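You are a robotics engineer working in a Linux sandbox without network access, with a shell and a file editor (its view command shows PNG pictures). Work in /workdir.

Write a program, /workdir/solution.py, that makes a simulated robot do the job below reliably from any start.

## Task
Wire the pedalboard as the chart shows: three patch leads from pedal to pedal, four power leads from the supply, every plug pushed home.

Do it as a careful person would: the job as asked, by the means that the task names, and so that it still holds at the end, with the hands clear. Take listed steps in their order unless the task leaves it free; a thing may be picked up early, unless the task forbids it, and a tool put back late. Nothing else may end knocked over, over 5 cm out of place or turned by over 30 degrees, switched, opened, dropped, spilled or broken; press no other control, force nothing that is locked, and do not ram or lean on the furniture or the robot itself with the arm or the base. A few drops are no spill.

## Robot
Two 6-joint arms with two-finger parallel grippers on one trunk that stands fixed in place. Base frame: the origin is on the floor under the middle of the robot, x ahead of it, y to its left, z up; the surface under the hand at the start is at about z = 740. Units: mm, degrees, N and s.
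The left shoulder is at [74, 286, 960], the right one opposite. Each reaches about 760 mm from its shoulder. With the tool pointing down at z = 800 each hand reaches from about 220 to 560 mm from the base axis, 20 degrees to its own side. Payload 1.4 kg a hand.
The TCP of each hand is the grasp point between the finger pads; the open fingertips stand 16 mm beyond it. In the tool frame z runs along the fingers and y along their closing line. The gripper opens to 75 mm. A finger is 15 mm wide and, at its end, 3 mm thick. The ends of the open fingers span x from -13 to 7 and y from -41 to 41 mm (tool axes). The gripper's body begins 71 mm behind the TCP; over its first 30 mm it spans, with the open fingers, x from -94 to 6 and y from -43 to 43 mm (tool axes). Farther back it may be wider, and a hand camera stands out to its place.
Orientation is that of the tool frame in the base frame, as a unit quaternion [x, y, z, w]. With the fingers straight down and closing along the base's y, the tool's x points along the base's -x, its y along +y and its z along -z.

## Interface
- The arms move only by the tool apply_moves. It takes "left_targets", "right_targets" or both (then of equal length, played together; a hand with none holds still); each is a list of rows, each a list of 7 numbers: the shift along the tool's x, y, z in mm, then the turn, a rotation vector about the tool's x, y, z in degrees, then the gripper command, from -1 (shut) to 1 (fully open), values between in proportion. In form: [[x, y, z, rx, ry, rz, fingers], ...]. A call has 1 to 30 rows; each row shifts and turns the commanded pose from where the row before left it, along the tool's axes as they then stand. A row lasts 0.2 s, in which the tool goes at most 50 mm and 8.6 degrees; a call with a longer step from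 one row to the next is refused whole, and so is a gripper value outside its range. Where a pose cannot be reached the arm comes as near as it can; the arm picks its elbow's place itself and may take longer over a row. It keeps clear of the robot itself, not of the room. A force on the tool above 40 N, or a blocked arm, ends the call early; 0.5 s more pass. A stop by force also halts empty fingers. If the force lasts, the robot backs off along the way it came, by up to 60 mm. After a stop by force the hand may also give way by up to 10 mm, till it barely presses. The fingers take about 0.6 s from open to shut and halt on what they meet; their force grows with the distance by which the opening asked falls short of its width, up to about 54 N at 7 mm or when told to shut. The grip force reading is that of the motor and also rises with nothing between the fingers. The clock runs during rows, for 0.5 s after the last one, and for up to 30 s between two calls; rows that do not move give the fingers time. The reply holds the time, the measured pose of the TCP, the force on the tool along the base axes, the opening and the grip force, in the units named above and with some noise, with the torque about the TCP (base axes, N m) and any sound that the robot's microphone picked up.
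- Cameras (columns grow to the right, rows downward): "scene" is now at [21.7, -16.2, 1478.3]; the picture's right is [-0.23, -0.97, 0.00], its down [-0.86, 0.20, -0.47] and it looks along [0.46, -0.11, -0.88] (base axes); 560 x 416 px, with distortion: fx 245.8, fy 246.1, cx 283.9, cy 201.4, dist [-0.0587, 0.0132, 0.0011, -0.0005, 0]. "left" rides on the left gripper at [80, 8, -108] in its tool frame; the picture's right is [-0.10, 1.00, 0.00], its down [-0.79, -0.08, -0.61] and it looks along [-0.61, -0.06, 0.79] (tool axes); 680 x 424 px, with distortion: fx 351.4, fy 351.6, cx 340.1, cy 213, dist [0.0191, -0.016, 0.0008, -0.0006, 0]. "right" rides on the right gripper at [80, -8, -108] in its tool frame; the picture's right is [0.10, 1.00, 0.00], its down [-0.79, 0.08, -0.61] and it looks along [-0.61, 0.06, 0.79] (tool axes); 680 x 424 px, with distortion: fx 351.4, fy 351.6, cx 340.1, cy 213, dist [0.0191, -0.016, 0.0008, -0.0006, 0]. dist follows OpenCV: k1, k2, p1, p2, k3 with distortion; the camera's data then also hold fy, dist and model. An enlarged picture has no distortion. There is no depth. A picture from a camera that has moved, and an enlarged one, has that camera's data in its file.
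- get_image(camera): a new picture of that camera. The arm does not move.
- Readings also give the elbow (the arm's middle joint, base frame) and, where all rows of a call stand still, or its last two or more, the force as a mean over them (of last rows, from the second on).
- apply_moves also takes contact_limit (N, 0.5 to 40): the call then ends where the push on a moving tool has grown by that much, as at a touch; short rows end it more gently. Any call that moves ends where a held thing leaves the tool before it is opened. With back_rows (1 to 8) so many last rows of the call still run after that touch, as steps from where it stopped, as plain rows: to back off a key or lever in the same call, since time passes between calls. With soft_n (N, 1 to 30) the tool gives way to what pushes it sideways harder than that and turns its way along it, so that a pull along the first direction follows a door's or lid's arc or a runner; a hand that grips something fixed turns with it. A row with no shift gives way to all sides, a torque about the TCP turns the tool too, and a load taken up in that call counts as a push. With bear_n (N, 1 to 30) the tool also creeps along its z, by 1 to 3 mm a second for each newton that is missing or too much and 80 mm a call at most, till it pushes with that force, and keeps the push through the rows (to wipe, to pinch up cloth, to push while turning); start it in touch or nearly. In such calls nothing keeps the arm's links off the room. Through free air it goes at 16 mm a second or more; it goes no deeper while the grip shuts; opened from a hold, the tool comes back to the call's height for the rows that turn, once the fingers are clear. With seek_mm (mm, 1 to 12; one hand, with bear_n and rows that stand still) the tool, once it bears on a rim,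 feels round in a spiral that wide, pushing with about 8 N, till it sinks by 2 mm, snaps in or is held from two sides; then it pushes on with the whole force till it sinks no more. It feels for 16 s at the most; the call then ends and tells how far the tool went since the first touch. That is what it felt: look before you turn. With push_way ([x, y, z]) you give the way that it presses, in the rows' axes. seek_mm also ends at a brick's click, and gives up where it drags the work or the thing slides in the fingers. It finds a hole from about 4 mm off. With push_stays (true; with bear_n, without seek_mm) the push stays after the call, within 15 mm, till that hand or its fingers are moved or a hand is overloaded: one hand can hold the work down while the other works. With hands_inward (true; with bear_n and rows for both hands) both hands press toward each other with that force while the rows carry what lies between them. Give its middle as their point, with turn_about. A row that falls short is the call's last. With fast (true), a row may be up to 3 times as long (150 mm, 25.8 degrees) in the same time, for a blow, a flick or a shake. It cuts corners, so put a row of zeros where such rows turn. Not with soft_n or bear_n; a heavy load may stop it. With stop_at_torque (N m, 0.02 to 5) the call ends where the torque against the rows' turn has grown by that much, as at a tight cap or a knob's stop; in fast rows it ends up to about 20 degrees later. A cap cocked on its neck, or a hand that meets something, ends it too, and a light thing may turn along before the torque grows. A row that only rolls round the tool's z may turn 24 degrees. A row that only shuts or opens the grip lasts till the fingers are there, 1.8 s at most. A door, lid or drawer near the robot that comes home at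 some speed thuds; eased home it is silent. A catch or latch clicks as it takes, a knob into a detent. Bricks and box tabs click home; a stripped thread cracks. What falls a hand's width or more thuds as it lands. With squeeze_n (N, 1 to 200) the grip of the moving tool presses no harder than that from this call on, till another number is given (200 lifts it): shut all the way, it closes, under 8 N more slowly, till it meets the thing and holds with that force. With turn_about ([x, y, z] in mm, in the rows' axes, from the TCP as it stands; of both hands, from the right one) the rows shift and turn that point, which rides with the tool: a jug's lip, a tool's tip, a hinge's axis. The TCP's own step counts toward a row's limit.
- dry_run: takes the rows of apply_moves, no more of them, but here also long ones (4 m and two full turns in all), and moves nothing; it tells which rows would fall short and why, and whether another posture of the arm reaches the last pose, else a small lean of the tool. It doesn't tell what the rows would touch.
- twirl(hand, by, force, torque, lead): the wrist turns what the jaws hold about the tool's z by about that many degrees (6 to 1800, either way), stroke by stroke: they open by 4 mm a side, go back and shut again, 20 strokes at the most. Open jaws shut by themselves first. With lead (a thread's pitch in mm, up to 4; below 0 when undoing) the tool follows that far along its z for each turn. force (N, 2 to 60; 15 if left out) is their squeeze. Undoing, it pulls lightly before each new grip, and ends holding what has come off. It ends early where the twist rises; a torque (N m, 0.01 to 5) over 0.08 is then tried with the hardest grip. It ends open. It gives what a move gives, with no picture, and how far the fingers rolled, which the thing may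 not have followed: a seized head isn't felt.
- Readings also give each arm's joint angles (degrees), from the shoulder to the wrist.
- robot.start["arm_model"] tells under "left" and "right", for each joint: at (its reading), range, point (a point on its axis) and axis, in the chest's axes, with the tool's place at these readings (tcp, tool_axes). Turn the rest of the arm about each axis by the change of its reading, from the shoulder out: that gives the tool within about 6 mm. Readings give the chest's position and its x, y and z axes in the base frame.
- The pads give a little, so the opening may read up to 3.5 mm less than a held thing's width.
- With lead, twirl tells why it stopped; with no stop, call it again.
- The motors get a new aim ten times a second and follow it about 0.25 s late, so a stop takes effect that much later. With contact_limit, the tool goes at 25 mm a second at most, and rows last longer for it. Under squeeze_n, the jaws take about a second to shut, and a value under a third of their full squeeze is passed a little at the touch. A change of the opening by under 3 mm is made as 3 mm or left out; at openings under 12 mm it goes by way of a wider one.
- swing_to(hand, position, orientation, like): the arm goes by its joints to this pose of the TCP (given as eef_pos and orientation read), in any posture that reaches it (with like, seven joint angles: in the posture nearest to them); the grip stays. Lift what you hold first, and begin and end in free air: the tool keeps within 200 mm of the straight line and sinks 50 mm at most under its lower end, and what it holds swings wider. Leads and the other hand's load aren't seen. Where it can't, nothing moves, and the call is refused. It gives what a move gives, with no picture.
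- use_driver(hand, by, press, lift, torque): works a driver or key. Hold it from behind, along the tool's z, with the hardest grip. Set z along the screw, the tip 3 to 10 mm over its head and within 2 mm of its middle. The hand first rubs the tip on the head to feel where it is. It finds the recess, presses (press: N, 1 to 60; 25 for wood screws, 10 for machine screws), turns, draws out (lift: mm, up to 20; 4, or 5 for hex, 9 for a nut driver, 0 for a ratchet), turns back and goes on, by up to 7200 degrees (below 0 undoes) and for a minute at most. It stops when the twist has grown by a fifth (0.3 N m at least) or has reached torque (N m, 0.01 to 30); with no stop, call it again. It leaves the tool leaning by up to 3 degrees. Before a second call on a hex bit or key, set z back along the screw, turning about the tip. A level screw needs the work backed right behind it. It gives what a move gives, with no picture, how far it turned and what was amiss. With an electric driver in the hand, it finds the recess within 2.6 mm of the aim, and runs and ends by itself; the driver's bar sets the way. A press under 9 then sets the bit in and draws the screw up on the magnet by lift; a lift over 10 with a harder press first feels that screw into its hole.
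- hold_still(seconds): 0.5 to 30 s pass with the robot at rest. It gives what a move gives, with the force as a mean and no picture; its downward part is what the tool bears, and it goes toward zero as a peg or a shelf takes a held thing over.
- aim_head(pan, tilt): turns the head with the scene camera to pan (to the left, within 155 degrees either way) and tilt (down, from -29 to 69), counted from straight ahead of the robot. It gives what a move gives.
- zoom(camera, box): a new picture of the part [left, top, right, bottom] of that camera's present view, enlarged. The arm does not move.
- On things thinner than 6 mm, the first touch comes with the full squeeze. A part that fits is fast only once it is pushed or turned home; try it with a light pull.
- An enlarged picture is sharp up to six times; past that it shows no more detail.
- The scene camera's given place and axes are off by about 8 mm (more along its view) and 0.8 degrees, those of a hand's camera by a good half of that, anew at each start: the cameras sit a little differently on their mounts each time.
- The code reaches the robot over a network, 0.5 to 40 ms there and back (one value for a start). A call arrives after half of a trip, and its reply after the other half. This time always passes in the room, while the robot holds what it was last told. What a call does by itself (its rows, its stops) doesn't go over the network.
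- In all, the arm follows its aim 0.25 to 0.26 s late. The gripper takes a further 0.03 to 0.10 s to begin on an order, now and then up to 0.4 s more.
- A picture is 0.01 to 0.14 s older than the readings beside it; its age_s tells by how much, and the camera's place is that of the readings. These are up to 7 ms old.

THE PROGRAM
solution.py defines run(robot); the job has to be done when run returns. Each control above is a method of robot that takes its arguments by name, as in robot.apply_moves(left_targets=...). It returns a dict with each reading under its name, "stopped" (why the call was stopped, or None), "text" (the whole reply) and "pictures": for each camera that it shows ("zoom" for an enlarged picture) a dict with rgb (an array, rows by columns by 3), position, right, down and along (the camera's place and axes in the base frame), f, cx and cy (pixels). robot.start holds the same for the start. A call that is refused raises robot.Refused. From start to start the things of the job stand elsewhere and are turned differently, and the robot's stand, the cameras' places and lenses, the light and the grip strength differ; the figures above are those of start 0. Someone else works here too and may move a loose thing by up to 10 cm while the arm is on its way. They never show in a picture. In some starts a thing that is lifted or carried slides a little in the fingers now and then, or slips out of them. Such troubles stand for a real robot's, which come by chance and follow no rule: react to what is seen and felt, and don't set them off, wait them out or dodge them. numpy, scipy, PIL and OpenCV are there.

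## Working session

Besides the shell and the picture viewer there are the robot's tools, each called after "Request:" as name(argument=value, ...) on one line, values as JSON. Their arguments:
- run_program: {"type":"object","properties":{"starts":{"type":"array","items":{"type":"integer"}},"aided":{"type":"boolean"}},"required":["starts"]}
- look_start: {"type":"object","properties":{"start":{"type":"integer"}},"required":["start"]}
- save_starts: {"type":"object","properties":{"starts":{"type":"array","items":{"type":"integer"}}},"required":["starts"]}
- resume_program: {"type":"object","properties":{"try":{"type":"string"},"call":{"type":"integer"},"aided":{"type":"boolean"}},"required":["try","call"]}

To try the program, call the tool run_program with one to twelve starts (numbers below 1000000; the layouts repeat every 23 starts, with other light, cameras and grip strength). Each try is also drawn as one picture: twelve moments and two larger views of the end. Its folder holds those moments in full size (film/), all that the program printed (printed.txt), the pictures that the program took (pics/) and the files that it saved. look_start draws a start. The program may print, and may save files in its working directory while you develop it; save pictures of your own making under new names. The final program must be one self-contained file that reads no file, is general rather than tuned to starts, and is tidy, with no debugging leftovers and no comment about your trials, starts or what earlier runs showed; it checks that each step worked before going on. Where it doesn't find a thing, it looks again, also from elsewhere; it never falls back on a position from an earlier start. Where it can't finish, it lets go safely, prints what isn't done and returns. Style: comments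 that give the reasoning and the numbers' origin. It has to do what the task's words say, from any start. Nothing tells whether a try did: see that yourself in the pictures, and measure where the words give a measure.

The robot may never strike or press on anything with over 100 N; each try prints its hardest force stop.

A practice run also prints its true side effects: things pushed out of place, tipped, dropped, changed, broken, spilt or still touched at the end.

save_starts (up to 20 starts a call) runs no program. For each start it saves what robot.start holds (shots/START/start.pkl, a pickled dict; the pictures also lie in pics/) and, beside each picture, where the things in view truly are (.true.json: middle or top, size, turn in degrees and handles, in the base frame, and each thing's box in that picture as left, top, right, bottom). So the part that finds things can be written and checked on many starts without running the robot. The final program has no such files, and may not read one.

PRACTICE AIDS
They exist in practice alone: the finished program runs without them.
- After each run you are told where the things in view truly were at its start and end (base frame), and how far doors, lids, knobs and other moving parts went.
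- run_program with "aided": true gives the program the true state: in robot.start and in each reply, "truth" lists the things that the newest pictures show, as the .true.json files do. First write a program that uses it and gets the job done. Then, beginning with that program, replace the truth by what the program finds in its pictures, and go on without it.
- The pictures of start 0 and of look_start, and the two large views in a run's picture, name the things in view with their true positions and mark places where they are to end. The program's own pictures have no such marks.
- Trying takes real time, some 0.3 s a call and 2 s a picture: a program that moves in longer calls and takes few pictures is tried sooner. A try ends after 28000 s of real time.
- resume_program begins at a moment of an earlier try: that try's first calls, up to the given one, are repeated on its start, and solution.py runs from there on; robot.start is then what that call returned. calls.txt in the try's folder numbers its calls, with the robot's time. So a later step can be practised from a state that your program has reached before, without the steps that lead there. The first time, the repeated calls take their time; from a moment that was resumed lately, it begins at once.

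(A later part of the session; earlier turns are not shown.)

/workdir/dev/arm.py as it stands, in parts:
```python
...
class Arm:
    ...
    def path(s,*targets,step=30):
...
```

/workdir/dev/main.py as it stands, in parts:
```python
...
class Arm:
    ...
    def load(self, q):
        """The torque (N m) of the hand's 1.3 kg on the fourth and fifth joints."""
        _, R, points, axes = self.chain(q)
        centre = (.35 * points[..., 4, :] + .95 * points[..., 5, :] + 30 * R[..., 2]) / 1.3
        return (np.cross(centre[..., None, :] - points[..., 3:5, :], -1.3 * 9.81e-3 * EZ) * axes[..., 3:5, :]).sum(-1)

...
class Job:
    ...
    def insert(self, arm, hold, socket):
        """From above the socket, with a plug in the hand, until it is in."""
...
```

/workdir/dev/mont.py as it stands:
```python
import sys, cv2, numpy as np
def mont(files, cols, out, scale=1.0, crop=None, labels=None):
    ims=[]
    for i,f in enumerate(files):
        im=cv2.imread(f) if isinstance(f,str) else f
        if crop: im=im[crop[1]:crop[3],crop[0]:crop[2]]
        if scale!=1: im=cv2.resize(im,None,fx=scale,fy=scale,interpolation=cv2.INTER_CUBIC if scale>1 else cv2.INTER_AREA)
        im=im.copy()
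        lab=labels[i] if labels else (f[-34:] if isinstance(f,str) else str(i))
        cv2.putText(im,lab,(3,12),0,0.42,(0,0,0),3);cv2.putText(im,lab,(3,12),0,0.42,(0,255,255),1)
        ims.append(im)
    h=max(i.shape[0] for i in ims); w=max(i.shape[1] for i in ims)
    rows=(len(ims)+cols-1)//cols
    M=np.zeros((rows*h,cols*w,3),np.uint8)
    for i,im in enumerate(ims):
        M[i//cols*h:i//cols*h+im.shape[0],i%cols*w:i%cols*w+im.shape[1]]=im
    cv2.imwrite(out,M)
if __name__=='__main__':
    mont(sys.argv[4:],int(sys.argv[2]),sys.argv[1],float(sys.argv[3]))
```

```bash
cd /workdir/dev; cat dbg.py; cat off.py; cat t6.py; cat ed.py; ls; ls ../runs | tail -20
```

```text
"""Recording for development only."""
import pickle, time, copy, os, sys, numpy as np, cv2
np.set_printoptions(precision=1,suppress=True,linewidth=220,legacy='1.25')
ON=False; forecast={}; N=[0]; T0=time.time(); F=None; CALLS=[0]; NOW=[0]; RESUME=None; STOP=99; ROUND=[0]
def fmt(a):
    if isinstance(a,(float,np.floating)): return '%.2f'%a
    if isinstance(a,(list,tuple)): return '('+' '.join(map(fmt,a))+')'
    if isinstance(a,np.ndarray): return '['+' '.join('%.1f'%x for x in a.ravel())+']'
    return str(a)
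def log(*a):
    s=' '.join(map(fmt,a))
    if F: F.write(s+'\n'); F.flush()
    elif not ON: print(s)
def pack(v):
    v=copy.copy(v); v.rgb=cv2.imencode('.png',v.rgb)[1]; return v
def unpack(v):
    v=copy.copy(v); v.rgb=cv2.imdecode(v.rgb,1); return v
def save(tag,x):
    if not ON: return
    N[0]+=1; pickle.dump(x,open('d%03d_%s.pkl'%(N[0],tag),'wb')); log('   <d%03d>'%N[0])
class Rec:
    def __init__(s,r): s.r=r; s.start=r.start; s.Refused=r.Refused
    def __getattr__(s,n):
        def f(**k):
            CALLS[0]+=1; r=getattr(s.r,n)(**k); NOW[0]=r.get('t',NOW[0]); return r
        return f
def attach(job,robot):
    job.robot=robot
    for a in job.arms: a.robot=robot
def begin(job):
    global ON,F
    ON=True; F=open('log.txt','w'); robot=Rec(job.robot)
    if RESUME:
        job,CALLS[0]=pickle.load(open(RESUME,'rb')); job.wire=job.work
    attach(job,robot); return job
def end(job): log('END calls',CALLS[0],'t',NOW[0],'real',time.time()-T0,'cpu',time.process_time()); print('calls',CALLS[0],'real',round(time.time()-T0))
def checkpoint(job):
    if not ON: return
    ROUND[0]+=1
    r=job.robot; attach(job,None); w=job.__dict__.pop('wire',None)
    for a in job.arms: a.reply={k:v for k,v in a.reply.items() if k!='pictures'}
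    pickle.dump((job,CALLS[0]),open('ck%03d.pkl'%CALLS[0],'wb')); attach(job,r)
    log('== round',ROUND[0],'call',CALLS[0],'t',NOW[0],'real',time.time()-T0)
    if ROUND[0]>STOP: raise sys.modules[type(job).__module__].Miss('debug stop')
def mark(job,*a):
    if not ON: return
    r=job.robot; attach(job,None); w=job.__dict__.pop('wire',None)
    for x in job.arms: x.reply={k:v for k,v in x.reply.items() if k!='pictures'}
    pickle.dump((job,CALLS[0],a),open('mk%03d.pkl'%CALLS[0],'wb')); attach(job,r); log('  mark',CALLS[0])
def load(robot,f):
    global ON,F
    ON=True; F=open('log.txt','w'); job,CALLS[0],a=pickle.load(open(f,'rb')); attach(job,Rec(robot)); return (job,*a)
def reply(r):
    x=[l for l in r['text'].split('\n') if l and not l.startswith(('left','right','t:','chest','head')) and (r['stopped'] or not l.startswith('(stops so') or 'heard' in l)]
    x=[l for l in x if r['stopped'] or not l.startswith('stops so')]+[l for l in r['text'].split('\n') if 'reach' in l]
    if x: log('  !',x)
def fit(view,*a): save('fit',(pack(view),*a)) if ON else None
def hover(plan,plug,near):
    log('  near',[((p.middle-plug.middle)[:2],p.heading-plug.heading,p.score) for p in near]); save('hover',(plan.rgb,plan.low,plug,near))
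def push(force,tip,rot,arm): log('    F',force,tip,rot,np.array(arm.reply[arm.name+'_force']))
def survey(job,plan,leads,views):
    if not ON: return
    save('survey',([pack(v) for v in views],dict(job.seated),leads))
    im=plan.rgb[...,::-1].copy()
    for l in leads:
        for p in l.course[::2]:
            i,j=np.round(p[:2]-plan.low).astype(int)
            if 0<=i<im.shape[0] and 0<=j<im.shape[1]: im[i,j]=(0,255,0)
        for p in l.plugs:
            a=(p.middle[:2]-plan.low)[::-1]; d=np.array([np.sin(np.radians(p.heading)),np.cos(np.radians(p.heading))])
            cv2.line(im,tuple(map(int,a)),tuple(map(int,a+d*22)),(255,0,255),1)
    cv2.imwrite('plan%02d.png'%ROUND[0],im[::-1,::-1])
def step(job,steps):
    for s in steps[:3]:
        log(' step' if s is steps[0] else '    or',s.cost,s.lead.colour,s.plug.middle[:2],s.plug.heading,s.grasp.arm.name,s.grasp[1:],s.socket,(s.way[-1][0],np.degrees(np.arctan2(-s.way[-1][1][0,1],s.way[-1][1][1,1]))) if s.socket is None else forecast.get(id(s.way),''))
    forecast.clear()
import sys,os; os.environ['OMP_NUM_THREADS']=os.environ['OPENBLAS_NUM_THREADS']='1'
sys.path.insert(0,'/workdir/dev')
import pickle,glob,time,numpy as np,cv2,dbg,main
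from main import *
from mont import mont
class Fake:
    Refused=Exception
    def __init__(s,n): s.start=pickle.load(open(f'/workdir/shots/{n}/start.pkl','rb'))
def oldview(v):
    w=View.__new__(View); w.rgb,w.size,w.f,w.centre,w.dist,w.p,w.R=v.rgb,v.size,v.f,v.c,v.dist,v.p,v.R; return w
def oldjob(n):
    b,wide,vs,_=pickle.load(open(glob.glob(f'/workdir/runs/02[01]_start{n}/scene.pkl')[0],'rb'))
    job=Job(Fake(n)); job.board.origin,job.board.axes=b; job.head=oldview(wide); it=iter([oldview(v) for v in vs]*3)
    job.scene=lambda X:next(it)
    return job
def draw(view,kind,p,R,im=None,col=(0,255,0)):
    ends,faces=body_edges(kind); im=view.rgb[...,::-1].copy() if im is None else im
    seen=(np.einsum('ei,efi->ef',(view.p-p)@R-ends[:,0],faces)>0).any(-1)
    for a,b in view.project(p+ends@R.T)[seen]:
        for t in np.linspace(0,1,max(2,int(np.linalg.norm(a-b)/7))):
            x,y=np.round(a+t*(b-a)).astype(int)
            if 0<=x<im.shape[1] and 0<=y<im.shape[0]: im[y:y+2,x:x+2]=col
    return im
def fits(d,nums=None,out='/workdir/dev/m1.png',cols=5,h=380):
    ims=[];labs=[]
    for f in sorted(glob.glob(f'/workdir/runs/{d}*/d*_fit.pkl')):
        n=int(os.path.basename(f)[1:4])
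        if nums and n not in nums: continue
        v,kind,m,A,sp,tu,p,R,s=pickle.load(open(f,'rb'))[:9]; v=dbg.unpack(v)
        im=v.rgb[...,::-1].copy()
        if kind.width<11: im=np.uint8(255*(im/255.)**.7)
        im=draw(v,kind,p,R,im); k=h/max(im.shape[:2]); ims.append(cv2.resize(im,None,fx=k,fy=k,interpolation=cv2.INTER_AREA)); labs.append('%d %.2f'%(n,s))
    mont(ims,cols,out,labels=labs)
from off import *
main.board_shift=lambda v,r:(np.zeros(3),0.)
for n in map(int,sys.argv[1:]):
    job=oldjob(n); t=time.time(); plan,leads=job.survey(); t1=time.time()
    P=Planner(job.arms,plan,leads,job.seated,job.misses); st=P.steps(); print('##',n,round(t1-t,1),round(time.time()-t1,1))
    dbg.step(job,st)
def sub(f,a,b):
    f='/workdir/dev/'+f; s=open(f).read(); assert s.count(a)==1,(f,s.count(a),a); open(f,'w').write(s.replace(a,b))
def between(f,a,b,new):
    f='/workdir/dev/'+f; s=open(f).read(); assert s.count(a)==1,(f,s.count(a),a); i=s.index(a); j=s.index(b,i) if b else len(s); open(f,'w').write(s[:i]+new+s[j:])
__pycache__
arm.py
ba1.pkl
ba1.py
build.sh
cal1.pkl
cal1.py
cal2.pkl
cal2.py
cal3.py
cal4.py
dbg.py
ed.py
edge.py
find.py
frame.pkl
kin.py
lab.py
lib.py
m1.png
m2.png
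main.py
mont.py
off.py
ortho.py
p1.py
p2.bak
p2.py
p3.bak
p3.py
p4.bak
p4.py
rec.py
sc.py
t1.py
t10.py
t11.py
t12.py
t13.py
t2.py
t3.py
t4.py
t5.py
t6.py
t7.py
t8.py
t9.py
trk.py
x1.py
x2.py
x3.py
x4.py
021_start21
021_start22
022_start0
023_start0
024_start0
025_start0
025_start1
026_start1
027_start1
028_start1
029_start1
030_start1
031_start0
031_start1
032_start1
033_start1
034_start1
035_start2
036_start0
036_start1
```

```bash
cd /workdir/runs/036_start0; ls | head -100 | tr '\n' ' '; grep -E "^==| step |MISS|pushed|holding|!" log.txt | cut -c1-200 | head -120
```

```text
calls.txt ck027.pkl ck064.pkl ck102.pkl ck143.pkl ck169.pkl ck195.pkl ck221.pkl ck239.pkl ck282.pkl ck309.pkl ck335.pkl ck363.pkl ck403.pkl ck437.pkl ck477.pkl ck497.pkl ck535.pkl ck569.pkl ck601.pkl ck623.pkl d001_survey.pkl d002_hover.pkl d003_fit.pkl d004_fit.pkl d005_fit.pkl d006_survey.pkl d007_hover.pkl d008_fit.pkl d009_fit.pkl d010_fit.pkl d011_survey.pkl d012_hover.pkl d013_fit.pkl d014_fit.pkl d015_fit.pkl d016_fit.pkl d017_fit.pkl d018_fit.pkl d019_survey.pkl d020_hover.pkl d021_fit.pkl d022_survey.pkl d023_hover.pkl d024_fit.pkl d025_fit.pkl d026_fit.pkl d027_fit.pkl d028_fit.pkl d029_fit.pkl d030_survey.pkl d031_hover.pkl d032_fit.pkl d033_fit.pkl d034_fit.pkl d035_survey.pkl d036_hover.pkl d037_fit.pkl d038_fit.pkl d039_fit.pkl d040_survey.pkl d041_hover.pkl d042_fit.pkl d043_fit.pkl d044_fit.pkl d045_fit.pkl d046_survey.pkl d047_hover.pkl d048_fit.pkl d049_fit.pkl d050_fit.pkl d051_survey.pkl d052_hover.pkl d053_fit.pkl d054_fit.pkl d055_fit.pkl d056_survey.pkl d057_hover.pkl d058_fit.pkl d059_fit.pkl d060_fit.pkl d061_survey.pkl d062_hover.pkl d063_fit.pkl d064_fit.pkl film film.png log.txt mk048.pkl mk088.pkl mk122.pkl mk261.pkl mk385.pkl mk424.pkl mk459.pkl mk522.pkl mk557.pkl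 mk589.pkl pics plan01.png == round 1 call 27 t 48.10 real 40.03
 step 4.13 orange [-179.2 299.2] 74.27 left (0.00 0.00 20.00 0.00) DRIVE OUT (6 [-192.9 206.2 0.0] 218.00)
     step -4 [-4.4 1.6 -0.6]
     step -2.50 [-2.9 0.7 -0.2]
     step -1 [-2.3 -0.7 -0.7]
  ! (heard: snap)
  pushed DRIVE OUT True 13.50 31.41
== round 2 call 64 t 103.70 real 113.57
 step 2.39 orange [-192.9 193.5] -167.94 left (16.00 0.00 20.00 0.00) PHASE IN 
     step -4 [-6.6 1.5 -1.3]
     step -2.50 [-3.0 -0.9 0.2]
     step -1 [-1.0 -0.4 -0.7]
  ! (heard: snap)
  pushed PHASE IN True 13.50 35.97
== round 3 call 102 t 159.70 real 190.59
 step 5.33 orange [-216.6 -223.9] -96.32 right (0.00 0.00 30.00 0.00) REVERB IN (0 [-180.8 -142.2 0.0] 142.00)
     step -4 [-3.9 -0.9 0.1]
     step -2.50 [-2.0 -0.1 1.4]
     step -1 [-2.1 -0.1 -0.9]
  ! (stops so far: 1 stopped in row 12 (left hand): the arm was blocked (hand on something outside); the commanded pose is now the measured one)
  pushed REVERB IN False 13.50 23.03
MISS the left arm did not get where it was sent
== round 4 call 143 t 227.80 real 280.68
  ! (stops so far: 2 stopped in row 12 (left hand): the arm was blocked (hand on something outside); the commanded pose is now the measured one)
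  pushed REVERB IN False 13.50 19.44
MISS the left arm did not get where it was sent
== round 5 call 169 t 271.90 real 332.26
  ! (stops so far: 3 stopped in row 12 (left hand): the arm was blocked (hand on something outside); the commanded pose is now the measured one)
  pushed REVERB IN False 13.50 18.62
MISS the left arm did not get where it was sent
== round 6 call 195 t 316.30 real 386.12
  ! (stops so far: 4 stopped in row 12 (left hand): the arm was blocked (hand on something outside); the commanded pose is now the measured one)
  pushed REVERB IN False 13.50 19.16
MISS the left arm did not get where it was sent
== round 7 call 221 t 360.90 real 440.55
 step 6.72 orange [-193.9 -159.8] 147.34 right (180.00 0.00 30.00 0.00) None ([-165.7 -117.8 -23.8] -70.00)
== round 8 call 239 t 387.20 real 468.62
 step 1.62 orange [-164.8 -120.8] 120.90 right (-8.00 0.00 20.00 0.00) DELAY OUT 
     step -4 [-4.3 -0.8 0.0]
     step -2.50 [-2.9 0.6 0.2]
     step -1 [-1.2 0.6 -0.3]
  ! (stops so far: 5 stopped in row 12 (left hand): the arm was blocked (hand on something outside); the commanded pose is now the measured one)
  pushed DELAY OUT False 14.83 23.19
MISS the left arm did not get where it was sent
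== round 9 call 282 t 459.30 real 572.78
  ! (stops so far: 6 stopped in row 12 (left hand): the arm was blocked (hand on something outside); the commanded pose is now the measured one)
  pushed DELAY OUT False 14.83 19.43
MISS the left arm did not get where it was sent
== round 10 call 309 t 506.60 real 633.70
  ! (stops so far: 7 stopped in row 12 (left hand): the arm was blocked (hand on something outside); the commanded pose is now the measured one)
  pushed DELAY OUT False 14.83 18.73
MISS the left arm did not get where it was sent
== round 11 call 335 t 552.10 real 692.88
  ! (stops so far: 8 stopped in row 12 (left hand): the arm was blocked (hand on something outside); the commanded pose is now the measured one)
  pushed DELAY OUT False 14.83 18.95
MISS the left arm did not get where it was sent
== round 12 call 363 t 600.10 real 753.23
 step 6.03 blue [-238.8 -28.9] -92.17 right (16.00 0.00 20.00 0.00) DELAY IN (0 [-204.3 166.7 0.0] 114.71)
     step -4 [-4.1 -0.6 0.3]
     step -2.50 [-2.0 0.8 0.6]
     step -1 [-3.2 -0.1 -0.3]
  ! (heard: snap)
  pushed DELAY IN True 17.21 31.71
== round 13 call 403 t 660.20 real 844.03
 step 2.07 blue [-229.1 128.4] 113.33 right (0.00 0.00 30.00 0.00) PHASE OUT 
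     step -4 [-2.6 1.9 3.4]
     step -2.50 [-3.0 1.0 0.1]
     step -1 [-2.2 -0.8 -2.0]
  ! (heard: snap)
  pushed PHASE OUT True 13.50 31.71
== round 14 call 437 t 708.20 real 918.83
 step 1.92 black [-129.3 -110.5] -91.82 right (0.00 0.00 30.00 0.00) REVERB 9V (0 [-115.1 31.7 0.0] 97.37)
     step -4 [-3.6 1.6 0.7]
     step -2.50 [-2.7 1.5 -1.1]
     step -1 [-1.2 0.1 -0.4]
  ! (stops so far: 9, the hardest at 141 N stopped in row 12 (left hand): the force on the tool passed its limit at 141 N (the readings are from after the stop); the commanded pose is now the measured
  pushed REVERB 9V False 12.70 8.46
MISS the right arm did not get where it was sent
== round 15 call 477 t 775.20 real 1019.84
  ! (heard: snap)
  pushed REVERB 9V True 12.70 10.57
== round 16 call 497 t 801.90 real 1054.14
 step 1.96 black [-132.6 -2.6] 90.79 right (0.00 0.00 30.00 0.00) supply 4 
     step -4 [-5.5 3.7 -0.0]
     step -2.50 [-2.8 3.6 0.3]
     step -1 [-1.3 0.7 -0.5]
  ! (heard: snap)
  pushed supply 4 True 19.50 21.12
== round 17 call 535 t 853.40 real 1196.39
 step 3.94 white [-114.9 -283.0] -94.71 right (0.00 0.00 30.00 0.00) supply 2 (0 [-152.5 -60.8 0.0] 116.00)
     step -4 [-7.7 -2.1 -0.6]
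     step -2.50 [-6.0 -1.8 -1.5]
     step -1 [-4.5 -1.2 -1.3]
  ! (heard: snap)
  pushed supply 2 True 16.50 8.96
== round 18 call 569 t 903.00 real 1326.16
 step 0.50 white [-95.6 63.5] 44.84 right (0.00 0.00 30.00 0.00) PHASE 9V 
     step -4 [-3.8 1.1 0.2]
     step -2.50 [-1.8 -0.3 -0.2]
     step -1 [-0.1 -0.8 -0.3]
  ! (heard: snap)
  pushed PHASE 9V True 15.93 13.48
== round 19 call 601 t 947.10 real 1397.14
 step 4.45 white [-71.7 36.7] -98.12 right (16.00 0.00 30.00 0.00) DELAY 9V (0 [-174.0 -12.6 0.0] 116.00)
MISS the right arm did not get where it was sent
== round 20 call 623 t 979.20 real 1483.02
```

```bash
cd /workdir/runs/036_start1; grep -E "^==| step |MISS|pushed|holding|!" log.txt | cut -c1-180 | head -150; cat /workdir/dev/mont.py
```

```text
== round 1 call 27 t 51.80 real 41.50
 step 3.23 orange [-151.4 326.9] 81.55 left (0.00 0.00 30.00 0.00) DRIVE OUT (0 [-186.0 186.2 0.0] 218.00)
     step -4 [-3.1 -0.9 -0.0]
     step -2.50 [-2.6 0.9 0.1]
     step -1 [1.4 -0.4 1.0]
  ! (stops so far: 1 stopped in row 7 (right hand): the arm was blocked (hand on something outside); the commanded pose is now the measured one)
  pushed DRIVE OUT False 13.50 22.06
MISS the left arm did not get where it was sent
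== round 2 call 67 t 117.30 real 118.68
  ! (stops so far: 2 stopped in row 7 (right hand): the arm was blocked (hand on something outside); the commanded pose is now the measured one)
  pushed DRIVE OUT False 13.50 25.96
MISS the left arm did not get where it was sent
== round 3 call 95 t 165.80 real 175.99
  ! (heard: snap)
  pushed DRIVE OUT True 13.50 28.90
== round 4 call 115 t 193.20 real 204.31
 step 1.71 orange [-184.2 163.6] -150.93 left (8.00 0.00 20.00 0.00) PHASE IN 
     step -4 [-5.4 -0.5 0.6]
     step -2.50 [-3.2 -0.2 -1.7]
     step -1 [0.1 -1.4 0.6]
  holding 20 [-12.6 -0.2 -7.7] (9.00 2.00 26.30)
  ! (heard: snap)
  pushed PHASE IN True 17.83 34.36
== round 5 call 159 t 271.40 real 312.07
 step 6.01 orange [-157.8 5.9] 76.53 right (0.00 0.00 30.00 0.00) REVERB IN (3 [-167.0 -151.2 0.0] 142.00)
     step -4 [-3.2 0.7 0.7]
     step -2.50 [-10.2 -1.8 -7.1]
     step -1 [-4.1 -0.7 -3.4]
  ! (stops so far: 3 stopped in row 7 (left hand): the arm was blocked (hand on something outside); the commanded pose is now the measured one)
  pushed REVERB IN False 13.50 31.04
MISS the right arm did not get where it was sent
== round 6 call 208 t 350.90 real 425.48
  ! (heard: snap)
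  pushed REVERB IN True 13.50 30.33
== round 7 call 231 t 384.40 real 463.19
 step 6.38 orange [-191.9 -234.2] -171.69 right (180.00 0.00 30.00 0.00) None ([-180.1 -141.8 -23.8] -60.00)
== round 8 call 246 t 409.80 real 495.83
 step 2.32 orange [-173.9 -144.1] 136.42 right (-8.00 0.00 20.00 0.00) DELAY OUT 
     step -4 [-4.4 0.3 0.3]
     step -2.50 [-0.9 0.2 1.6]
     step -1 [-0.9 0.2 0.8]
  ! (heard: snap)
  pushed DELAY OUT True 14.83 35.94
== round 9 call 285 t 469.10 real 588.15
 step 7.91 blue [-282.0 -179.0] -96.69 right (0.00 -15.00 20.00 0.00) DELAY IN (6 [-237.7 77.4 0.0] 109.41)
     step -4 [-4.0 0.4 1.5]
     step -2.50 [-3.5 -0.2 -2.1]
     step -1 [0.5 -0.3 1.2]
  ! (heard: snap)
  pushed DELAY IN True 16.50 35.02
== round 10 call 322 t 522.80 real 670.78
 step 3.76 blue [-244.1 96.3] 103.69 right (-8.00 0.00 30.00 0.00) PHASE OUT 
     step -4 [-3.7 2.1 3.7]
     step -2.50 [-3.7 1.0 -0.2]
     step -1 [1.6 0.0 0.6]
  ! (heard: snap)
  pushed PHASE OUT True 16.50 31.21
== round 11 call 361 t 581.80 real 762.67
 step 2.82 black [-104.8 -245.2] -98.25 right (0.00 0.00 30.00 0.00) REVERB 9V (5 [-96.0 4.4 0.0] 73.49)
     step -4 [-3.0 -0.5 0.6]
     step -2.50 [-2.1 -0.4 -0.4]
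     step -1 [0.2 -0.5 -0.1]
  ! (stops so far: 4 stopped in row 7 (left hand): the arm was blocked (hand on something outside); the commanded pose is now the measured one)
  pushed REVERB 9V False 12.70 6.69
MISS the left arm did not get where it was sent
== round 12 call 397 t 644.20 real 861.78
  ! (stops so far: 5 stopped in row 7 (left hand): the arm was blocked (hand on something outside); the commanded pose is now the measured one)
  pushed REVERB 9V False 12.70 5.57
MISS the left arm did not get where it was sent
== round 13 call 424 t 688.10 real 920.74
  ! (stops so far: 6 stopped in row 7 (left hand): the arm was blocked (hand on something outside); the commanded pose is now the measured one)
  pushed REVERB 9V False 12.70 4.81
MISS the left arm did not get where it was sent
== round 14 call 450 t 731.00 real 977.51
  ! (stops so far: 7 stopped in row 7 (left hand): the arm was blocked (hand on something outside); the commanded pose is now the measured one)
  pushed REVERB 9V False 12.70 5.72
MISS the left arm did not get where it was sent
== round 15 call 476 t 774.40 real 1029.50
 step 0.08 black [-80.1 4.7] 75.08 right (0.00 0.00 30.00 0.00) supply 4 
MISS it no longer lies where it was seen
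== round 16 call 483 t 786.70 real 1038.60
 step 4.06 black [-80.5 5.1] 75.02 right (0.00 0.00 30.00 0.00) supply 4 
MISS it no longer lies where it was seen
== round 17 call 490 t 799.00 real 1048.14
 step 6.56 black [-80.5 5.1] 74.81 left (-16.00 0.00 30.00 0.00) supply 4 
     step -4 [-1.8 -3.2 0.5]
     step -2.50 [-3.2 0.1 -0.2]
     step -1 [-0.9 -1.3 0.3]
  ! (heard: snap)
  pushed supply 4 True 19.50 11.40
== round 18 call 526 t 851.00 real 1136.00
 step 2.78 black [-72.4 323.1] 79.98 left (0.00 0.00 30.00 0.00) DRIVE 9V (0 [-117.9 43.9 0.0] 264.36)
     step -4 [-2.8 -0.5 0.4]
     step -2.50 [-2.8 -0.5 -0.6]
     step -1 [-1.8 0.0 -0.6]
  ! (stops so far: 8 stopped in row 7 (right hand): the arm was blocked (hand on something outside); the commanded pose is now the measured one)
  pushed DRIVE 9V False 12.70 8.73
MISS the right arm did not get where it was sent
== round 19 call 565 t 914.20 real 1232.36
  ! (stops so far: 9 stopped in row 7 (right hand): the arm was blocked (hand on something outside); the commanded pose is now the measured one)
  pushed DRIVE 9V False 12.70 6.34
MISS the right arm did not get where it was sent
== round 20 call 592 t 958.30 real 1298.75
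  ! (stops so far: 10 stopped in row 7 (right hand): the arm was blocked (hand on something outside); the commanded pose is now the measured one)
  pushed DRIVE 9V False 12.70 6.68
MISS the right arm did not get where it was sent
== round 21 call 619 t 1002.80 real 1360.36
  ! (stops so far: 11 stopped in row 7 (right hand): the arm was blocked (hand on something outside); the commanded pose is now the measured one)
  pushed DRIVE 9V False 12.70 6.86
MISS the right arm did not get where it was sent
== round 22 call 645 t 1045.80 real 1419.17
 step 3.61 black [-121.8 30.9] -82.19 left (0.00 0.00 30.00 0.00) supply 1 
MISS it no longer lies where it was seen
== round 23 call 652 t 1057.70 real 1428.02
 step 8.96 black [-121.8 30.8] -82.38 left (0.00 0.00 30.00 0.00) supply 1 
MISS it no longer lies where it was seen
== round 24 call 659 t 1070.30 real 1437.90
 step 11.77 black [-121.8 30.9] -82.69 right (16.00 0.00 30.00 0.00) supply 1 
     step -4 [-7.6 -3.1 1.2]
     step -2.50 [-4.4 -1.8 -3.2]
     step -1 [-1.5 -0.5 -1.1]
  pushed supply 1 False 22.50 57.63
== round 25 call 694 t 1123.60 real 1562.88
  ! (heard: snap)
  pushed supply 1 True 10.50 9.66
== round 26 call 715 t 1149.70 real 1610.28
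 step 2.04 white [-147.3 -315.8] -81.53 right (0.00 0.00 30.00 0.00) DELAY 9V (0 [-180.7 -130.5 0.0] 116.00)
     step -4 [-4.1 -0.2 0.0]
     step -2.50 [-2.8 0.9 -0.4]
     step -1 [-2.1 0.2 -0.8]
  pushed DELAY 9V False 7.50 -2.14
     step -4 [-5.3 -0.3 -0.0]
     step -2.50 [-2.5 -0.4 -1.3]
     step -1 [-1.5 -0.2 -0.5]
  pushed DELAY 9V False 7.50 1.95
     step -4 [0.5 2.5 2.7]
     step -2.50 [-0.2 1.4 2.3]
     step -1 [1.8 1.5 2.6]
  pushed DELAY 9V False 7.50 2.86
     step -4 [-1.4 1.8 2.0]
     step -2.50 [-1.1 1.0 1.5]
     step -1 [0.9 1.7 1.4]
  pushed DELAY 9V False 7.50 2.38
     step -4 [0.3 0.3 1.7]
     step -2.50 [-0.3 1.2 1.2]
     step -1 [0.7 -1.1 1.1]
  pushed DELAY 9V False 7.50 2.06
     step -4 [-4.1 0.7 -1.8]
     step -2.50 [-1.4 -0.1 0.1]
     step -1 [-0.4 -0.8 0.1]
import sys, cv2, numpy as np
def mont(files, cols, out, scale=1.0, crop=None, labels=None):
    ims=[]
    for i,f in enumerate(files):
        im=cv2.imread(f) if isinstance(f,str) else f
        if crop: im=im[crop[1]:crop[3],crop[0]:crop[2]]
        if scale!=1: im=cv2.resize(im,None,fx=scale,fy=scale,interpolation=cv2.INTER_CUBIC if scale>1 else cv2.INTER_AREA)
        im=im.copy()
        lab=labels[i] if labels else (f[-34:] if isinstance(f,str) else str(i))
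        cv2.putText(im,lab,(3,12),0,0.42,(0,0,0),3);cv2.putText(im,lab,(3,12),0,0.42,(0,255,255),1)
        ims.append(im)
    h=max(i.shape[0] for i in ims); w=max(i.shape[1] for i in ims)
    rows=(len(ims)+cols-1)//cols
    M=np.zeros((rows*h,cols*w,3),np.uint8)
    for i,im in enumerate(ims):
        M[i//cols*h:i//cols*h+im.shape[0],i%cols*w:i%cols*w+im.shape[1]]=im
    cv2.imwrite(out,M)
if __name__=='__main__':
    mont(sys.argv[4:],int(sys.argv[2]),sys.argv[1],float(sys.argv[3]))
```

```bash
cd /workdir/runs; python3 ../dev/mont.py ../dev/m1.png 2 1.0 036_start1/plan01.png 036_start1/plan11.png 036_start1/plan15.png 036_start1/plan18.png 036_start1/plan22.png 036_start1/plan26.png 036_start1/plan30.png 036_start0/plan14.png 036_start0/plan17.png 036_start0/plan19.png; ls 036_start1/plan* 036_start1/film
```

```text
036_start1/plan01.png
036_start1/plan04.png
036_start1/plan05.png
036_start1/plan07.png
036_start1/plan08.png
036_start1/plan09.png
036_start1/plan10.png
036_start1/plan11.png
036_start1/plan15.png
036_start1/plan16.png
036_start1/plan17.png
036_start1/plan18.png
036_start1/plan22.png
036_start1/plan23.png
036_start1/plan24.png
036_start1/plan26.png
036_start1/plan30.png

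036_start1/film:
00_0s.png
01_52s.png
02_93s.png
03_158s.png
04_230s.png
05_370s.png
06_517s.png
07_756s.png
08_887s.png
09_1108s.png
10_1247s.png
11_1492s.png
```

View /workdir/dev/m1.png

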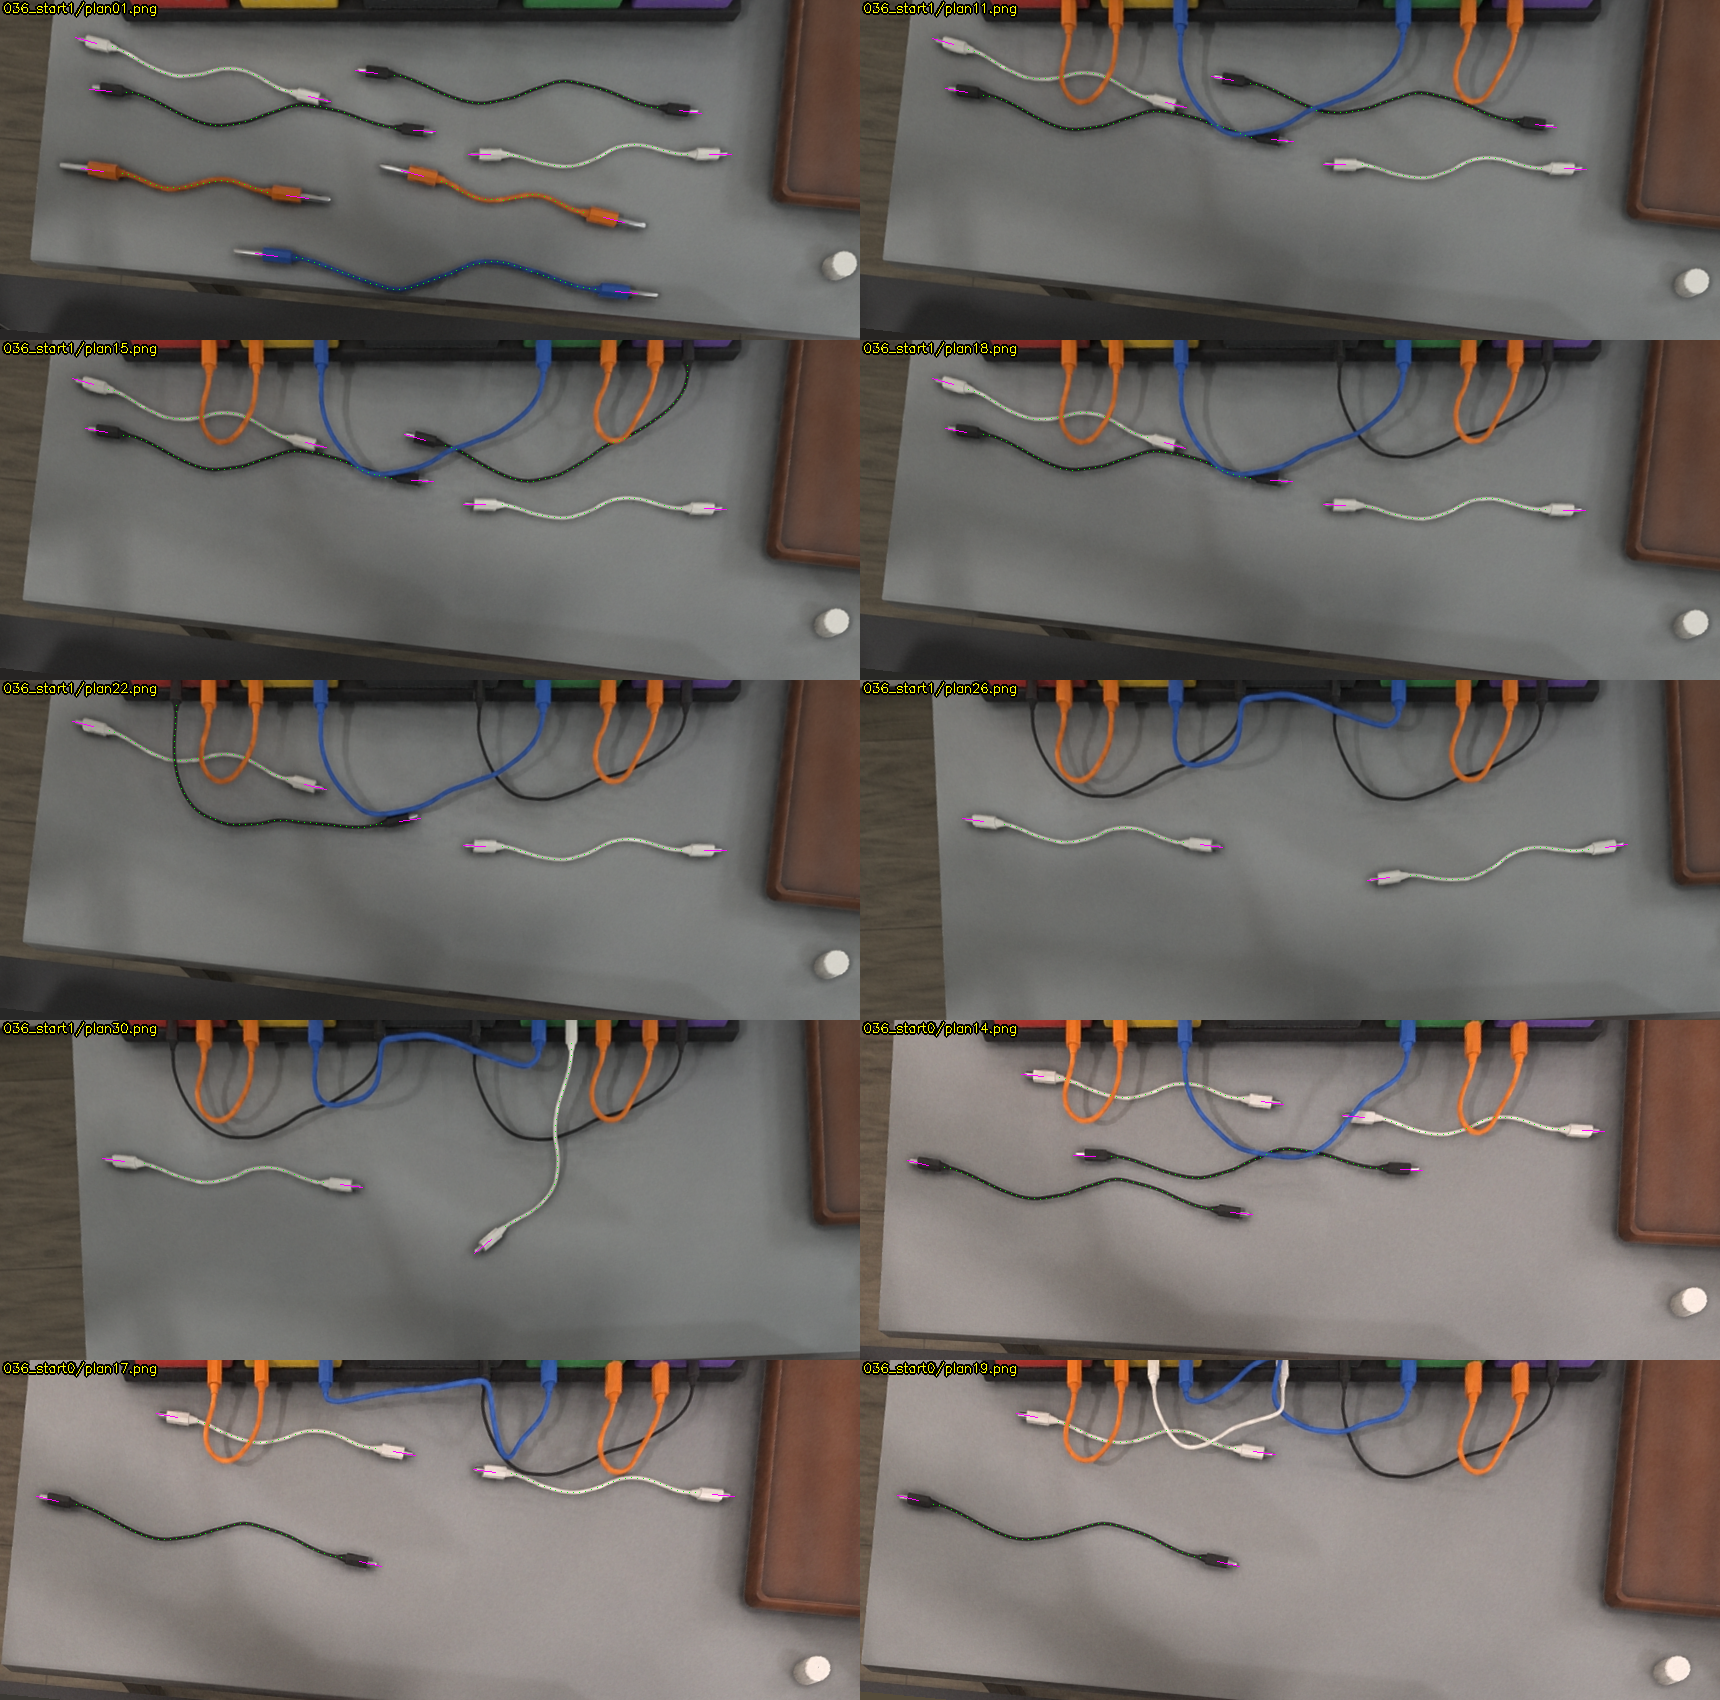

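```bash
cd /workdir/runs/036_start0; awk '/mark 459/,/round 15/' log.txt | cut -c1-330; sed -n 465,475p calls.txt | cut -c1-700; cat /workdir/dev/x4.py
```

```text
  mark 459
    F 1.50 [4.1 0.2 1.3] [0.3 -0.3 -0.0] (-3.40 1.30 0.30)
    F 1.50 [4.5 0.9 1.1] [0.6 0.9 0.1] (-5.10 0.40 1.30)
    F 4.50 [6.4 1.5 1.5] [0.7 0.9 -0.2] (-9.30 0.40 -1.90)
    F 7.50 [7.4 1.1 1.1] [0.4 0.9 -0.2] (-5.20 -0.40 1.40)
    F 10.50 [7.9 1.3 0.9] [0.4 1.2 -0.1] (-6.90 2.00 0.90)
    F 12.70 [8.5 1.9 0.7] [0.6 1.1 0.1] (-3.90 1.00 2.40)
  ! (stops so far: 9, the hardest at 141 N stopped in row 12 (left hand): the force on the tool passed its limit at 141 N (the readings are from after the stop); the commanded pose is now the measured one)
    F 1.50 [7.3 1.9 0.2] [0.4 0.5 0.1] (0.60 1.00 0.60)
  pushed REVERB 9V False 12.70 8.46
  short [0.0 -1.0 -0.1 -5.6 -0.0 -0.1] t: 769.4
left_eef_pos: [190.5, 456.7, 1014.4]
left_orientation: [-0.285, 0.927, 0.063, 0.235]
left_force: [0.9, -0.1, 0.4]
left_ft_torque: [0.04, 0.0, 0.02]
left_gripper_width: 0.0
left_gripper_force: 0.1
left_joint angles: [-55.0, -29.7, 0.0, 119.9, 63.5, 79.4, -18.4]
left_elbow: [-3.9, 208.9, 1189
MISS the right arm did not get where it was sent
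== round 15 call 477 t 775.20 real 1019.84
465 747.8 s apply_moves
466 754.5 s apply_moves
467 755.2 s apply_moves
468 758.1 s apply_moves
469 759.2 s apply_moves
470 760.4 s apply_moves
471 766.5 s apply_moves
472 767.9 s apply_moves
473 769.4 s apply_moves
474 770.1 s swing_to
475 771.3 s apply_moves
import numpy as np, pickle, re
from scipy.spatial.transform import Rotation as Ro
from main import *
def run(robot):
    out=[]
    job=Job(robot); job.park(job.arms[1]); a=job.arms[0]
    a.go((np.array([420.,200,870]),posture(0.)),swing=True)
    p0,R0=a.commanded
    for tilt in (30,20,8):
      for z in (755,785,800,810,820,835,860):
            for h,y in ((-170,-100),(-140,-50),(-110,50),(-85,100),(-60,100),(-45,100),(-30,100),(-15,100),(0,130),(15,130),(30,130),(45,150),(60,170),(85,300)):
                R=posture(float(h),float(tilt)); p=np.array([335.,y,z])
                rows=[[*(p-p0)@R0,*rotv(R0.T@R)/RAD,-.3]]+[[*np.array([-5.,0,0])@R,0,0,0,-.3]]*29
                try: t=robot.dry_run(left_targets=np.array(rows).tolist())['text']
                except robot.Refused as e: t='REF '+str(e)
                out.append((tilt,z,y,h,t))
    pickle.dump((out,robot.start['arm_model'],robot.start['chest position']),open('dry.pkl','wb'))
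```

```bash
cd /workdir/runs/036_start1; awk '/== round 4 /,/round 5 /' log.txt | tail -22 | cut -c1-200; awk '/== round 24 /,/round 25 /' log.txt | tail -32 | cut -c1-200
```

```text
     step -4 [-5.4 -0.5 0.6]
     step -2.50 [-3.2 -0.2 -1.7]
     step -1 [0.1 -1.4 0.6]
  mark 138
    F 1.50 [6.8 1.0 -0.2] [-0.0 -0.4 0.2] (-2.30 1.00 -0.70)
    F 1.50 [12.7 1.3 -0.5] [-0.0 -0.2 0.1] (-2.30 -0.10 -0.40)
    F 1.50 [13.4 1.4 -0.6] [0.1 0.7 -0.2] (-4.80 0.70 1.40)
    F 4.50 [14.8 1.6 -0.7] [0.3 0.5 -0.2] (-6.40 0.30 0.80)
    F 7.50 [20.9 1.2 0.2] [0.2 -0.2 -0.0] (-2.60 -1.20 -2.40)
    F 7.50 [21.5 1.6 -0.3] [0.5 0.7 -0.2] (-5.50 0.40 -2.00)
    F 10.50 [21.7 1.7 -0.4] [0.4 0.7 -0.3] (-4.50 -1.30 -1.30)
    F 13.50 [21.7 1.7 -0.5] [0.4 0.7 -0.2] (-3.90 -1.60 0.50)
    F 14.83 [24.3 2.0 -0.6] [0.5 0.3 -0.0] (-6.00 -0.50 3.00)
    F 14.83 [24.6 2.3 -0.2] [0.5 0.4 -0.1] (-3.70 -1.20 -4.00)
  holding 20 [-12.6 -0.2 -7.7] (9.00 2.00 26.30)
    F 17.83 [29.1 2.2 -0.3] [0.2 -0.1 0.1] (-2.70 -2.00 0.90)
  ! (heard: snap)
    F 17.83 [33.8 0.9 -0.2] [0.3 -0.2 -0.0] (-6.00 1.70 -1.60)
    F 10.70 [34.4 1.8 -0.5] [0.5 -0.1 0.1] (-6.20 -1.10 3.90)
    F 1.50 [34.5 1.9 -0.4] [0.5 -0.2 0.1] (1.00 -1.70 0.70)
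  pushed PHASE IN True 17.83 34.36
== round 5 call 159 t 271.40 real 312.07
  hover [-0.4 0.4 0.9] [4.6 0.9 0.9] z 1.43 [13.5 -0.5 6.0] 2.31
     settle [0.8 -1.3 -5.5] [-0.6 -0.1 0.4]
     settle [0.9 0.5 1.1] [0.3 -0.0 0.1]
     settle [0.9 0.5 -12.9] [0.3 -0.0 0.1]
     settle [-0.9 -1.9 -0.7] [-0.2 0.1 -0.5]
  down [0.6 0.5 -1.3] (2.80 3.50 0.60)
  grip 9.50 [-0.8 0.7 0.8]
   <d069>
  hold [1.5 0.7 -0.8] [1.3 -2.6 0.4] 1.56 at [12.0 0.7 -13.7] 9.50
  look right 20 [-0.0 -1.1 -0.5] [-0.1 0.1 -0.0] res [-0.1 -1.0 -0.4] 10
  target [0.2 1.1 0.7]
   <d070>
  hold [0.3 -0.7 0.9] [-0.6 1.1 0.8] 1.55 at [12.3 -0.0 -12.8] 9.50
     settle [7.0 3.3 1.4] [1.3 -0.5 0.2]
     settle [1.2 2.8 3.2] [0.5 -0.5 0.2]
     settle [0.3 1.6 2.0] [0.3 -0.3 -0.2]
     step -4 [-7.6 -3.1 1.2]
     step -2.50 [-4.4 -1.8 -3.2]
     step -1 [-1.5 -0.5 -1.1]
  mark 681
    F 1.50 [3.3 -1.2 0.2] [0.1 -0.1 -0.3] (-3.30 -2.90 -0.60)
    F 1.50 [4.2 -1.5 0.4] [-0.2 0.4 0.0] (-3.70 -3.80 -0.40)
    F 4.50 [6.3 -2.1 -0.0] [-0.4 0.6 0.0] (-8.90 -3.40 -0.50)
    F 7.50 [7.0 -2.0 0.1] [-0.5 0.9 0.2] (-4.70 -2.10 0.20)
    F 10.50 [7.3 -1.8 0.4] [-0.2 0.6 0.0] (0.90 4.00 -1.90)
    F 13.50 [7.8 -1.9 0.6] [-0.4 0.8 0.0] (-1.60 1.30 2.10)
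    F 16.50 [7.8 -1.9 0.5] [-0.5 1.0 -0.1] (-0.80 1.40 1.90)
    F 19.50 [7.8 -2.1 -0.5] [-0.4 0.8 -0.1] (-6.20 -2.00 3.20)
    F 22.50 [57.6 15.7 7.6] [6.1 -9.7 -2.4] (7.70 3.70 -9.20)
    F 1.50 [60.2 12.3 3.6] [3.0 -2.1 -1.6] (-6.00 -0.60 -2.20)
  pushed supply 1 False 22.50 57.63
== round 25 call 694 t 1123.60 real 1562.88
```

```bash
cd /workdir/runs; ls 036_start1/pics | head -12; python3 - <<'E'
import cv2,glob
fs=sorted(glob.glob('036_start1/pics/*.png'))
print(len(fs)); print([f[-16:] for f in fs[:14]])
import sys; sys.path.insert(0,'../dev')
from mont import mont
mont([fs[4],fs[6],fs[7],'036_start1/film/11_1492s.png'],2,'../dev/m1.png',1.0)
E
python3 -c "
import json,glob
f=glob.glob('/workdir/shots/0/**/*scene*.true.json',recursive=True)[0]
for t in json.load(open(f)) if isinstance(json.load(open(f)),list) else json.load(open(f)).items(): print(str(t)[:260])
"
```

```text
000_left.json
000_left.png
000_right.json
000_right.png
000_scene.json
000_scene.png
005_scene.json
005_scene.png
006_zoom.json
006_zoom.png
008_left.json
008_left.png
186
['ics/000_left.png', 'cs/000_right.png', 'cs/000_scene.png', 'cs/005_scene.png', 'ics/006_zoom.png', 'ics/008_left.png', 'ics/011_left.png', 'ics/013_left.png', 'ics/015_left.png', 'ics/018_left.png', 'cs/022_right.png', 'cs/025_right.png', 'cs/027_right.png', 'cs/029_right.png']
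('time_s', 0.0)
('things', [{'name': 'orange patch lead', 'centre': [298.0, 83.0, 743.0], 'corners': [[285.0, 12.0, 747.0], [285.0, 12.0, 747.0], [312.0, 154.0, 747.0], [312.0, 154.0, 747.0]], 'top_z': 747.0, 'box': [217, 244, 251, 251]}, {'name': 'orange patch plug', 'centre
```

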